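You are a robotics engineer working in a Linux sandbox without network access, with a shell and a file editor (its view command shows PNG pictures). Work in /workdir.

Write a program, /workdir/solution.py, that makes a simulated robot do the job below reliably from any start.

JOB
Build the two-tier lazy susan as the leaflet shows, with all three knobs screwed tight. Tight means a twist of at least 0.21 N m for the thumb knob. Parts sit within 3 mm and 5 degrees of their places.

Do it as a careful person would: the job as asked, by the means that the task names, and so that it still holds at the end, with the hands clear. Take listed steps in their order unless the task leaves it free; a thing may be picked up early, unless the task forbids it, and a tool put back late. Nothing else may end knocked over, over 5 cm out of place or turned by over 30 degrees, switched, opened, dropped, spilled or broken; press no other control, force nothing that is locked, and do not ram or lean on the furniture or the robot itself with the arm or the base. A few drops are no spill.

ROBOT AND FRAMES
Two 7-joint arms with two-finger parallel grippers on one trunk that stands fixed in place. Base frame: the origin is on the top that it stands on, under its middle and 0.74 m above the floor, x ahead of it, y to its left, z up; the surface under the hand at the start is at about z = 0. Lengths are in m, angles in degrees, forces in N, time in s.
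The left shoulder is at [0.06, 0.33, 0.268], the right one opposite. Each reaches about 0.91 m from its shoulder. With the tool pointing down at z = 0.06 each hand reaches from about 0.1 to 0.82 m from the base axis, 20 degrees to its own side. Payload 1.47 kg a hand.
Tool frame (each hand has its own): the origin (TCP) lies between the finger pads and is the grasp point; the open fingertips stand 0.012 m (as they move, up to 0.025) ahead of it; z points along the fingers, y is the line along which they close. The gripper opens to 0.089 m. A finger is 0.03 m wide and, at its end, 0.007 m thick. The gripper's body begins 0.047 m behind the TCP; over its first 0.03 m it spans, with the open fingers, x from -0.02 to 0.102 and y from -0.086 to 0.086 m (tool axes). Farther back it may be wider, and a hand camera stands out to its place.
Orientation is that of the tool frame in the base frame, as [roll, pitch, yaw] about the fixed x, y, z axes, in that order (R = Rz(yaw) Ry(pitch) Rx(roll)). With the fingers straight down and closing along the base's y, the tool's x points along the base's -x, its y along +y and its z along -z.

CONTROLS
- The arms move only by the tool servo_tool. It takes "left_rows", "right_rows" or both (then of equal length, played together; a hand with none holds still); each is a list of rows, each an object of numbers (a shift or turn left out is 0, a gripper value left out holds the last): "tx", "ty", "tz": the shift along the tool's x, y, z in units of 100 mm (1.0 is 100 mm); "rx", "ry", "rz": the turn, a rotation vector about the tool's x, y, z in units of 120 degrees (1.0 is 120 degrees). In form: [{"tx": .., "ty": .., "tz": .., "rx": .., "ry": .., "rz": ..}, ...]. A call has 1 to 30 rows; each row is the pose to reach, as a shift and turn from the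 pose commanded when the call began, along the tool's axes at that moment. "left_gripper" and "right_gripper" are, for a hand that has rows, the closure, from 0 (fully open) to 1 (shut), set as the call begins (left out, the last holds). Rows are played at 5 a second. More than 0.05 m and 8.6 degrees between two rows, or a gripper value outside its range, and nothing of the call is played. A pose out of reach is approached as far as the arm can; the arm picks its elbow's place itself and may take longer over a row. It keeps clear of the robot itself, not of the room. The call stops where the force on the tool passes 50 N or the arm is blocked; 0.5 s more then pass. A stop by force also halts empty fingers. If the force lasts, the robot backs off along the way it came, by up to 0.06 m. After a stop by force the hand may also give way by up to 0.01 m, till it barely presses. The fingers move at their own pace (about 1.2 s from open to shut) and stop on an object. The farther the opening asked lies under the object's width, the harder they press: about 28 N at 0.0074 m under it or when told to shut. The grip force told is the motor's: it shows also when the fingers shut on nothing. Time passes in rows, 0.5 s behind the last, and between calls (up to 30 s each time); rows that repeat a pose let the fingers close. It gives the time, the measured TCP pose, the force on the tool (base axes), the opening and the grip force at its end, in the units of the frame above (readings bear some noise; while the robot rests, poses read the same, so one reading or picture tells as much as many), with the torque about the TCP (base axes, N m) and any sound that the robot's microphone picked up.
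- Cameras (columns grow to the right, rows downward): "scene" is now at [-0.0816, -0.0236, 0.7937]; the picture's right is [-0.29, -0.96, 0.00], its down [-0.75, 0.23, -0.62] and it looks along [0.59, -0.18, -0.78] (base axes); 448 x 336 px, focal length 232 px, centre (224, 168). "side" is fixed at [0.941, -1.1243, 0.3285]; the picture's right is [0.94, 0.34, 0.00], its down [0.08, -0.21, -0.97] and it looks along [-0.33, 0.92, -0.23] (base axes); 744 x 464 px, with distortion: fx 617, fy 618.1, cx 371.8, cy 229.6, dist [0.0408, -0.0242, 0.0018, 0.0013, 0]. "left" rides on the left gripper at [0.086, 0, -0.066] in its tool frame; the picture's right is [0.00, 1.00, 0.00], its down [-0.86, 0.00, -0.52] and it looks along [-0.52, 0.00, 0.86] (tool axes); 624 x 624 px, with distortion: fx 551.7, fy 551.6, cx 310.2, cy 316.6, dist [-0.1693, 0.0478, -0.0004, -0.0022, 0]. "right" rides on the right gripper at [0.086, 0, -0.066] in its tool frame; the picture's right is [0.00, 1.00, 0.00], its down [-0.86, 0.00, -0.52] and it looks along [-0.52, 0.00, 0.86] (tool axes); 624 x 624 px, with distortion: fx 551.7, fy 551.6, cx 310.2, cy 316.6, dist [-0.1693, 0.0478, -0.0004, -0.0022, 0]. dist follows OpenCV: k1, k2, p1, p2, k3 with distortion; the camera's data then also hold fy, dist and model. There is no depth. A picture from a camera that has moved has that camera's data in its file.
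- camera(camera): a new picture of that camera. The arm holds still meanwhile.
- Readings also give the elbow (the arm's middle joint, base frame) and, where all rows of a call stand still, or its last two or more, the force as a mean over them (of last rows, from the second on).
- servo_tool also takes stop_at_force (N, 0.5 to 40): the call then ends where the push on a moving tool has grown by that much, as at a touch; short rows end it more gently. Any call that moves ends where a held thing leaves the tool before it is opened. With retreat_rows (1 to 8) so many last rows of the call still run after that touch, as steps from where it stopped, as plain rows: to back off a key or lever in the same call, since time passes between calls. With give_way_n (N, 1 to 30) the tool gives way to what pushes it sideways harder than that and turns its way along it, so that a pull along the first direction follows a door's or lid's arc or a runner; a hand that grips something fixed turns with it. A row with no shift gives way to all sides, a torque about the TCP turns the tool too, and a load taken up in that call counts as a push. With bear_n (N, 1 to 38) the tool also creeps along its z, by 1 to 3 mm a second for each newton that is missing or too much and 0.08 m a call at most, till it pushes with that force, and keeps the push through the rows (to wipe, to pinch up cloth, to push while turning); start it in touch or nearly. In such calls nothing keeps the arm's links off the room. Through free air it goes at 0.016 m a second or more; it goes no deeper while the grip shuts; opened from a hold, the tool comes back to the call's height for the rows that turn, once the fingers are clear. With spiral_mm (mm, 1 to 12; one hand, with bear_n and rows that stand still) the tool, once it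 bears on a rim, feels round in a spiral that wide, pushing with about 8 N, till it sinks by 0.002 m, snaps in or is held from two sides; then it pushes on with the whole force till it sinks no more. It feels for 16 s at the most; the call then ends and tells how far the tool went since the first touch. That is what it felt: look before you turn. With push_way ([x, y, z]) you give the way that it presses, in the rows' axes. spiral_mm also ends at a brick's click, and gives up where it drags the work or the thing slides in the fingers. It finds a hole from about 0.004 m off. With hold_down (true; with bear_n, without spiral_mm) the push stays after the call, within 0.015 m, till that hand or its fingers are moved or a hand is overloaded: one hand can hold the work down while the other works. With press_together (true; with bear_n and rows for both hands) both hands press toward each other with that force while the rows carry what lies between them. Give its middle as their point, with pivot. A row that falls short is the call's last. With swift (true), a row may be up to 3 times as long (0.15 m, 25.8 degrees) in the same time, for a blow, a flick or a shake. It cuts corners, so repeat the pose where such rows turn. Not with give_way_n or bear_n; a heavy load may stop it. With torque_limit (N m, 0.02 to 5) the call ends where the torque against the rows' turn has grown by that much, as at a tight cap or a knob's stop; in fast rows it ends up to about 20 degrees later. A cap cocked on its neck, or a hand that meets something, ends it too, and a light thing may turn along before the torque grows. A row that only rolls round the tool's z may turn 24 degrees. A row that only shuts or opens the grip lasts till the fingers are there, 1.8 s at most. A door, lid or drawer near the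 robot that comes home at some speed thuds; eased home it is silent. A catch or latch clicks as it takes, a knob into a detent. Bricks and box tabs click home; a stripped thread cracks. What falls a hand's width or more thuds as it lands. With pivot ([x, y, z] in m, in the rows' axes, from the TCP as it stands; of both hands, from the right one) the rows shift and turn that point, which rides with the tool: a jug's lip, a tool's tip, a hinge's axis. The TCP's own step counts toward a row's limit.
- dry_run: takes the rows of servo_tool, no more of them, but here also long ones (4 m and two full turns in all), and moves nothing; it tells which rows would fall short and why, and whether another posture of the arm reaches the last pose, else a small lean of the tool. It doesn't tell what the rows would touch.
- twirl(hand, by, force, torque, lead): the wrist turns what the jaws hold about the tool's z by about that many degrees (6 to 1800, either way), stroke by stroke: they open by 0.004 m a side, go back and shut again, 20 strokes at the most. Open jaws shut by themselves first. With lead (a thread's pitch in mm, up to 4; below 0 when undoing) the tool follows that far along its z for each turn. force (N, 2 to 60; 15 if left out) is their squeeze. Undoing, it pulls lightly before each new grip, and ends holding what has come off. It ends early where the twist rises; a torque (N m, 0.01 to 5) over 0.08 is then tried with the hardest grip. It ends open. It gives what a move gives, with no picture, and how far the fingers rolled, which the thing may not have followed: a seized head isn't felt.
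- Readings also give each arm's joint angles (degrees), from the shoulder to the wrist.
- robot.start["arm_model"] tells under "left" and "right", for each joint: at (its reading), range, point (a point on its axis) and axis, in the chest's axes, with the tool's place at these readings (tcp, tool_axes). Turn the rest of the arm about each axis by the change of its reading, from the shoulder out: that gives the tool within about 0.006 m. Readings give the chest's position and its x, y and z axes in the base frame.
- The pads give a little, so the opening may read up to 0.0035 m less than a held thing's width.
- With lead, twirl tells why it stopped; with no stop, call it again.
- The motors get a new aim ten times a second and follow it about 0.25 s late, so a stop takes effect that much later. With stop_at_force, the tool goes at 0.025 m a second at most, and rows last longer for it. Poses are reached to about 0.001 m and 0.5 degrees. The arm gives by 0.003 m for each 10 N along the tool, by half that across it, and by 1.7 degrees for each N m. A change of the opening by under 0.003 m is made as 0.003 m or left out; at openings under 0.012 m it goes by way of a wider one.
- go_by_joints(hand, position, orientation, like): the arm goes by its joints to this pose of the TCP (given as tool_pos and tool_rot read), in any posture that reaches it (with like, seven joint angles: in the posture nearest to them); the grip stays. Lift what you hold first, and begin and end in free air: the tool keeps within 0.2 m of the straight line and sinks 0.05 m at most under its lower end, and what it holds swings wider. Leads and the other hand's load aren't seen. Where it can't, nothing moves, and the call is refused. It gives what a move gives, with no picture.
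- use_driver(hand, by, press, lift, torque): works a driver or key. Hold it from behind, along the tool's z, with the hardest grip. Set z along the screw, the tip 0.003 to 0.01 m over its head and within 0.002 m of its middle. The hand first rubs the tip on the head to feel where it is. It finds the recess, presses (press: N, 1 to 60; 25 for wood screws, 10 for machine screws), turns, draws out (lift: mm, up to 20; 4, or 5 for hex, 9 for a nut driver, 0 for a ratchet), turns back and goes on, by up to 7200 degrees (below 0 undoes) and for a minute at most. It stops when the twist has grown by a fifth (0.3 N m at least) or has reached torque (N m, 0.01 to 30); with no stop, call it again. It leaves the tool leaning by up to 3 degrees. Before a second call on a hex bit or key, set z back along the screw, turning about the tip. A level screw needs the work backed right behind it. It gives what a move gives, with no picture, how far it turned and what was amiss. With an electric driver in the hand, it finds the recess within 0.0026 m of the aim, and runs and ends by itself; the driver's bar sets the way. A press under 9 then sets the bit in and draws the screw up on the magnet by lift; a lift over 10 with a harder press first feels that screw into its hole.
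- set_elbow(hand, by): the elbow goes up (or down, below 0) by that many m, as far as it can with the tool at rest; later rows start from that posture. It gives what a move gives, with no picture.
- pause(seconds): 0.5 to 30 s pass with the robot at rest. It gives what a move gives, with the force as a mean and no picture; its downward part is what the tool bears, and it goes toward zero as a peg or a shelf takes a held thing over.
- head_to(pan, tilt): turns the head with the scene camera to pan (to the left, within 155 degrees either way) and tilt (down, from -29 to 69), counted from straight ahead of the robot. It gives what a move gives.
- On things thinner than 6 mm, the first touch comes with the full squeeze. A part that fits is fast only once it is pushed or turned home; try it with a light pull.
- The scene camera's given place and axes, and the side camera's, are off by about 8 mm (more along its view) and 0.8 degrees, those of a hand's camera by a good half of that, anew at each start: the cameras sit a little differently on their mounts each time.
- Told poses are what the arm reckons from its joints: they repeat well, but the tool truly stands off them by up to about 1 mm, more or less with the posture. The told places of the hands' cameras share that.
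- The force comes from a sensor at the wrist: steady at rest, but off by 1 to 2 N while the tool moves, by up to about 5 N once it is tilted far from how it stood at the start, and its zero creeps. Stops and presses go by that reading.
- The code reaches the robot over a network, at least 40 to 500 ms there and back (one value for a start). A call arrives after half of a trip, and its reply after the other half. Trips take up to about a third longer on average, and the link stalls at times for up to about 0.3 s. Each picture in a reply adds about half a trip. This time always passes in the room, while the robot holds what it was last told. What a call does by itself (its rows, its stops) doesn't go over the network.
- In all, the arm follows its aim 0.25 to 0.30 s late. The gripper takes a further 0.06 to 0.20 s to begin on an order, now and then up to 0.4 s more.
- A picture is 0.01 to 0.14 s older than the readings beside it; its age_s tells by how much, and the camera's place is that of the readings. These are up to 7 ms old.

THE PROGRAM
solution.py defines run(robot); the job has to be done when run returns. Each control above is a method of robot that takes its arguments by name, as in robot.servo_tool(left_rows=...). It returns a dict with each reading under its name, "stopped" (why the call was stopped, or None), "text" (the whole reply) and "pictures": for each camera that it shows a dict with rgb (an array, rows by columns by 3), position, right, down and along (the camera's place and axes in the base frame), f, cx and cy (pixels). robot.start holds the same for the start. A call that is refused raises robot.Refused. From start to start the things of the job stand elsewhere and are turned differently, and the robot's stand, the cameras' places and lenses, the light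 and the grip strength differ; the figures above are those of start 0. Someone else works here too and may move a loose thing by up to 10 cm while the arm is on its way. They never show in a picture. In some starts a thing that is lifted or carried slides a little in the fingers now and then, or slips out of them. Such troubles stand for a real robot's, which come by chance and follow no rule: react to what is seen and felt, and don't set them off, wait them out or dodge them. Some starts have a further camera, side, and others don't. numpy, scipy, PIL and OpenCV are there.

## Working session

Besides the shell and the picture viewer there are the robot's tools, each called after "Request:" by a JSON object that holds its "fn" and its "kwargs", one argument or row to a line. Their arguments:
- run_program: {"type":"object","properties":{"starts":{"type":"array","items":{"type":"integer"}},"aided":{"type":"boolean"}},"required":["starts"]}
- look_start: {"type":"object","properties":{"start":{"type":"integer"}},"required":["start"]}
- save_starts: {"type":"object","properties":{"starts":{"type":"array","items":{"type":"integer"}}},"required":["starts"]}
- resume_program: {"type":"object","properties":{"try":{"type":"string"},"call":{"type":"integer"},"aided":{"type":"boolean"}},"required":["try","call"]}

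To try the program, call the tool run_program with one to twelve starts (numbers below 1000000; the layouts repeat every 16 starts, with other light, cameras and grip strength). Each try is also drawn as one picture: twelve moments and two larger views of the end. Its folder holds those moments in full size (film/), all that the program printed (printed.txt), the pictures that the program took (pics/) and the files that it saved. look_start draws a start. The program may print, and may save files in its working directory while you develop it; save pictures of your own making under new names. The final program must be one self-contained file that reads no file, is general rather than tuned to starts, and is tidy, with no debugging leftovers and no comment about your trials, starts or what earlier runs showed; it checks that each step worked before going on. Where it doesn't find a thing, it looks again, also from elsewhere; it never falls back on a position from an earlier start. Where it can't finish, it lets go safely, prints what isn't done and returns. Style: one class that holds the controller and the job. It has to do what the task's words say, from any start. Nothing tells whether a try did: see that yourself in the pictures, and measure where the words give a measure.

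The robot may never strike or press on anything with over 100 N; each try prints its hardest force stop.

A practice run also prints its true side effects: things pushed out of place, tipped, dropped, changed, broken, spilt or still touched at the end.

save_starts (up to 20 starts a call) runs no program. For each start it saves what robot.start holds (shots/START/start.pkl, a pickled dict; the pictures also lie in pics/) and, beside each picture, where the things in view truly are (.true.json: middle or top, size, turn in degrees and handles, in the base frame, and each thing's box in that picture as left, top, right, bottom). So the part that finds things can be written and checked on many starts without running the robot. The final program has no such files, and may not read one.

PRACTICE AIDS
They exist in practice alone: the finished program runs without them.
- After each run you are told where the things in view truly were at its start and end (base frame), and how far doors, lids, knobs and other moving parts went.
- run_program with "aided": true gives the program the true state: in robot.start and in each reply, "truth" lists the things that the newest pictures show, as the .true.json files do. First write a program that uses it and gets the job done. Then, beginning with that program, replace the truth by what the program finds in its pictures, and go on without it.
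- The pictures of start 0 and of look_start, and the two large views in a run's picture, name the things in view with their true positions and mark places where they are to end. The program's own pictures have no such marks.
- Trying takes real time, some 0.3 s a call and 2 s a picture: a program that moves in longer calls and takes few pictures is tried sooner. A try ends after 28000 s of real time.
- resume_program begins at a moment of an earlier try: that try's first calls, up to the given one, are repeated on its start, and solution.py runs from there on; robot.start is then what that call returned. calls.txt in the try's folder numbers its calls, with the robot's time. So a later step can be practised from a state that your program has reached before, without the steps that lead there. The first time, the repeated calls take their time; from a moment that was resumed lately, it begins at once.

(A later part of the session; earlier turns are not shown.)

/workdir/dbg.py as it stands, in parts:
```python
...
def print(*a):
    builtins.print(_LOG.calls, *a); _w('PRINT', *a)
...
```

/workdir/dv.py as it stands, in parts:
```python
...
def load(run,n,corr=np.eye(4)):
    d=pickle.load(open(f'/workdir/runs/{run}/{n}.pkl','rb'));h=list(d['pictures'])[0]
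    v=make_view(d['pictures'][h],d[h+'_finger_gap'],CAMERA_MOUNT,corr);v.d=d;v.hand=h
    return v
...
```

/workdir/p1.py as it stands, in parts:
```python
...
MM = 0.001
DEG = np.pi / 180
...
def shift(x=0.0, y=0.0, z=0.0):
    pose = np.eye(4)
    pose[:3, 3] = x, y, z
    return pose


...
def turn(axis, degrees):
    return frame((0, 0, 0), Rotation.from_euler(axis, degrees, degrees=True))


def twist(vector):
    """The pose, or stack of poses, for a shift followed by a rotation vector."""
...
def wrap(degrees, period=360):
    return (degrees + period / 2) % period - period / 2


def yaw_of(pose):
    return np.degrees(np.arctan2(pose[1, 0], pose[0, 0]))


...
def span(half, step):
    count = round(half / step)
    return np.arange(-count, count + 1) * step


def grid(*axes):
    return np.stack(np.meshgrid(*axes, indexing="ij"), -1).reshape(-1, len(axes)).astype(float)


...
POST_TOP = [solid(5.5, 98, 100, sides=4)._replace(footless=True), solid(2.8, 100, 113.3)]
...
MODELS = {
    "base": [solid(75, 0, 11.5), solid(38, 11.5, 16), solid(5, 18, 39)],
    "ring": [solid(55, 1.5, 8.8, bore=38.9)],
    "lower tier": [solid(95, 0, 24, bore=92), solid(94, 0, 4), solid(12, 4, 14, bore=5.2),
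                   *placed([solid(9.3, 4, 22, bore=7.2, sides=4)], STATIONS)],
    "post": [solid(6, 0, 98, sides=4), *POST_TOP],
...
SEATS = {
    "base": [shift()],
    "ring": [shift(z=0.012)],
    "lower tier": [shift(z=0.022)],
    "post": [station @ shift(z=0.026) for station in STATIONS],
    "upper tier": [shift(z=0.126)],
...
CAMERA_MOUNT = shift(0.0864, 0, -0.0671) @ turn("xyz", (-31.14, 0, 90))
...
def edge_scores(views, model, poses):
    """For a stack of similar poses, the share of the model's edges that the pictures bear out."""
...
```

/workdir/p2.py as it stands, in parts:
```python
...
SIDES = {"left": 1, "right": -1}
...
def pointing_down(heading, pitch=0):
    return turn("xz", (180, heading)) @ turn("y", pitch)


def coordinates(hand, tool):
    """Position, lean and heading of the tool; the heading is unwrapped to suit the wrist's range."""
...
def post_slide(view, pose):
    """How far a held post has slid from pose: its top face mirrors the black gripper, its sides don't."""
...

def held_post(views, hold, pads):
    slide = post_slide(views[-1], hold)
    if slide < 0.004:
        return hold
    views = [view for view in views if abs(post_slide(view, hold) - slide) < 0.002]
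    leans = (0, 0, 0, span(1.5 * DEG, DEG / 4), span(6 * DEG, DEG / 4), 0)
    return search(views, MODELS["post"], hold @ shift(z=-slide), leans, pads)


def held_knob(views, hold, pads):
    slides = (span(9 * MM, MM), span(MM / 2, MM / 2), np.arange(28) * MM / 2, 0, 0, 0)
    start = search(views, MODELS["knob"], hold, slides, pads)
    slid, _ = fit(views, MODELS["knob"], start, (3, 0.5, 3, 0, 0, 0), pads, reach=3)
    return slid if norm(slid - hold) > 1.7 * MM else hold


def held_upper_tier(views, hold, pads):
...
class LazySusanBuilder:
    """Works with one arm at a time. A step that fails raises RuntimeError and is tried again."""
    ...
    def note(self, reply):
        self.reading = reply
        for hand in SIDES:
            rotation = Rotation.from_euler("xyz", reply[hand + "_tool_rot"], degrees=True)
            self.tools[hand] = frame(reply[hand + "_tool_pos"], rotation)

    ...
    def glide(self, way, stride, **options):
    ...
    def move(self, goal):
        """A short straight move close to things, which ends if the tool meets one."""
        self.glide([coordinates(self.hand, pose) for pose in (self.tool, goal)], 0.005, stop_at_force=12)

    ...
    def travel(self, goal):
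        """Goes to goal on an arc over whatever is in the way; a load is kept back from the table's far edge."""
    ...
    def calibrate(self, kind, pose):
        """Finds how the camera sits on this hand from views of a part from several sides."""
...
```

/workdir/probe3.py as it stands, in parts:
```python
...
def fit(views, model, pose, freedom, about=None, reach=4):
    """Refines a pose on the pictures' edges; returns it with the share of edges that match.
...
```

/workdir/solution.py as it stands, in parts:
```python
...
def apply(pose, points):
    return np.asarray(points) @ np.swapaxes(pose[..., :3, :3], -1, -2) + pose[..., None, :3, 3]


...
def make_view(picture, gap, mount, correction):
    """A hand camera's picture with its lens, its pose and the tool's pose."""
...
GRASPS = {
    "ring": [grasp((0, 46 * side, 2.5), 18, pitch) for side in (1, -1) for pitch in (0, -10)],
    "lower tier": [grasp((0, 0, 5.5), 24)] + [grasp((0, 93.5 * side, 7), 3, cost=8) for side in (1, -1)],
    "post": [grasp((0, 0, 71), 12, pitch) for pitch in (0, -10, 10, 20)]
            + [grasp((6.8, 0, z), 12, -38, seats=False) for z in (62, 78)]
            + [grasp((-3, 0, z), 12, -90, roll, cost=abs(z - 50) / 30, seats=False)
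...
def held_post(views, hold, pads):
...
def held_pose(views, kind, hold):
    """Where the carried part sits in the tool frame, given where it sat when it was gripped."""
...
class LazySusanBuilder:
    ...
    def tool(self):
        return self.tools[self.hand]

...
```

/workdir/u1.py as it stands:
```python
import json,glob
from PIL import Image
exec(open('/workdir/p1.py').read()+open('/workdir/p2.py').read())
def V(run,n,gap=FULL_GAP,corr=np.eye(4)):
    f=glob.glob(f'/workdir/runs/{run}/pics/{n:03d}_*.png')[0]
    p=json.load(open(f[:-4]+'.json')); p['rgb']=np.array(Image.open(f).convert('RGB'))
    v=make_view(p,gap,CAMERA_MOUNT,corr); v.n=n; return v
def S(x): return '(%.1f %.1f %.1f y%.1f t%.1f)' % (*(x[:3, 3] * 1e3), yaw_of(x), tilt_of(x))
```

```bash
cd /workdir && cmp solution.py solution_031.py; sed -n 60,90p dbg.py | cut -c1-260; grep -h "held_pose.*post" runs/02[0-3]*/log.txt | head -2 | cut -c1-300; cat dv.py | head -20 | cut -c1-220
```

```text
for _n in set(_OPEN) | set(_AFTER) | {'lower_load', 'sight_seat', 'is_fast', 'steady_force'}:
    if hasattr(_B, _n): setattr(_B, _n, _trace(getattr(_B, _n), True, _AFTER.get(_n)))
refit = _trace(refit, False, lambda a, o: _T(a[1], a[2]))
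held_pose = _trace(held_pose, False, lambda a, o: 'world ' + _S(a[0][-1].tool @ o) + _T(a[1], a[0][-1].tool))
_look = _B.look
def _look2(self):
    v = _look(self); v.n = _LOG.calls
    _LOG.pics.append(dict(n=v.n, hand=self.hand, gap=v.gap, corr=self.corrections[self.hand], mount=self.mounts[self.hand], told=v.told, focal=v.focal, centre=v.centre, dist=v.distortion, truth=_LOG.truth,
                          load=self.load and dict(vars(self.load)), axis=self.axis, built=dict(self.built), loose={k: list(p) for k, p in self.loose.items()}, leaflet=self.leaflet, by=[f.name for f in traceback.extract_stack()[-7:-1] if f.name != 'g']))
    pickle.dump(_LOG.pics, open('pics.pkl', 'wb'))
    return v
_B.look = _look2
def run(robot):
    _LOG.me = _B(_Robot(robot))
    try: _LOG.me.build()
    except Exception: print(traceback.format_exc()[-1500:])
    _w('cpu', time.process_time())
 267  677.2   held_pose [v267] post (0.0 0.1 96.1 y0.0 t179.9) => (0.0 0.1 96.1 y0.0 t179.9) world (474.6 -182.1 80.3 y15.2 t0.5)T<475.0 -182.0 79.0 y106.0 t0> 
 269  680.2   held_pose [v267 v269] post (0.0 0.1 96.1 y0.0 t179.9) => (0.0 0.1 96.1 y0.0 t179.9) world (475.5 -180.8 50.9 y15.7 t0.5)T<475.0 -180.0 50.0 y106.0 t0> 
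from p1 import *
import pickle,time
from mont import mont
np.set_printoptions(precision=2,suppress=True,linewidth=200)
def load(run,n,corr=np.eye(4)):
    d=pickle.load(open(f'/workdir/runs/{run}/{n}.pkl','rb'));h=list(d['pictures'])[0]
    v=make_view(d['pictures'][h],d[h+'_finger_gap'],CAMERA_MOUNT,corr);v.d=d;v.hand=h
    return v
def draw(v,items,scale=1,crop=None):
    im=v.rgb.copy()
    cs,_=cv2.findContours(1-v.hidden,cv2.RETR_LIST,cv2.CHAIN_APPROX_NONE);cv2.drawContours(im,cs,-1,(0,90,255),1)
    im=cv2.resize(im,None,fx=scale,fy=scale,interpolation=cv2.INTER_CUBIC)
    al=[]
    for m,T in items:
        _,uv,_=model_edges(v,MODELS[m] if isinstance(m,str) else m,inv(v.pose)@T);uv=uv[v.hidden[nearest(v,uv)]==0]; al.append(uv)
        for p in (uv+0.5)*scale-0.5: cv2.circle(im,(int(round(p[0])),int(round(p[1]))),1,(255,0,0),-1)
    if crop and len(np.vstack(al)):
        a=np.vstack(al);c=((a.min(0)+a.max(0))/2*scale)
        im=cv2.getRectSubPix(im,(crop,crop),(float(int(c[0]))+.5,float(int(c[1]))+.5))
    return im
```

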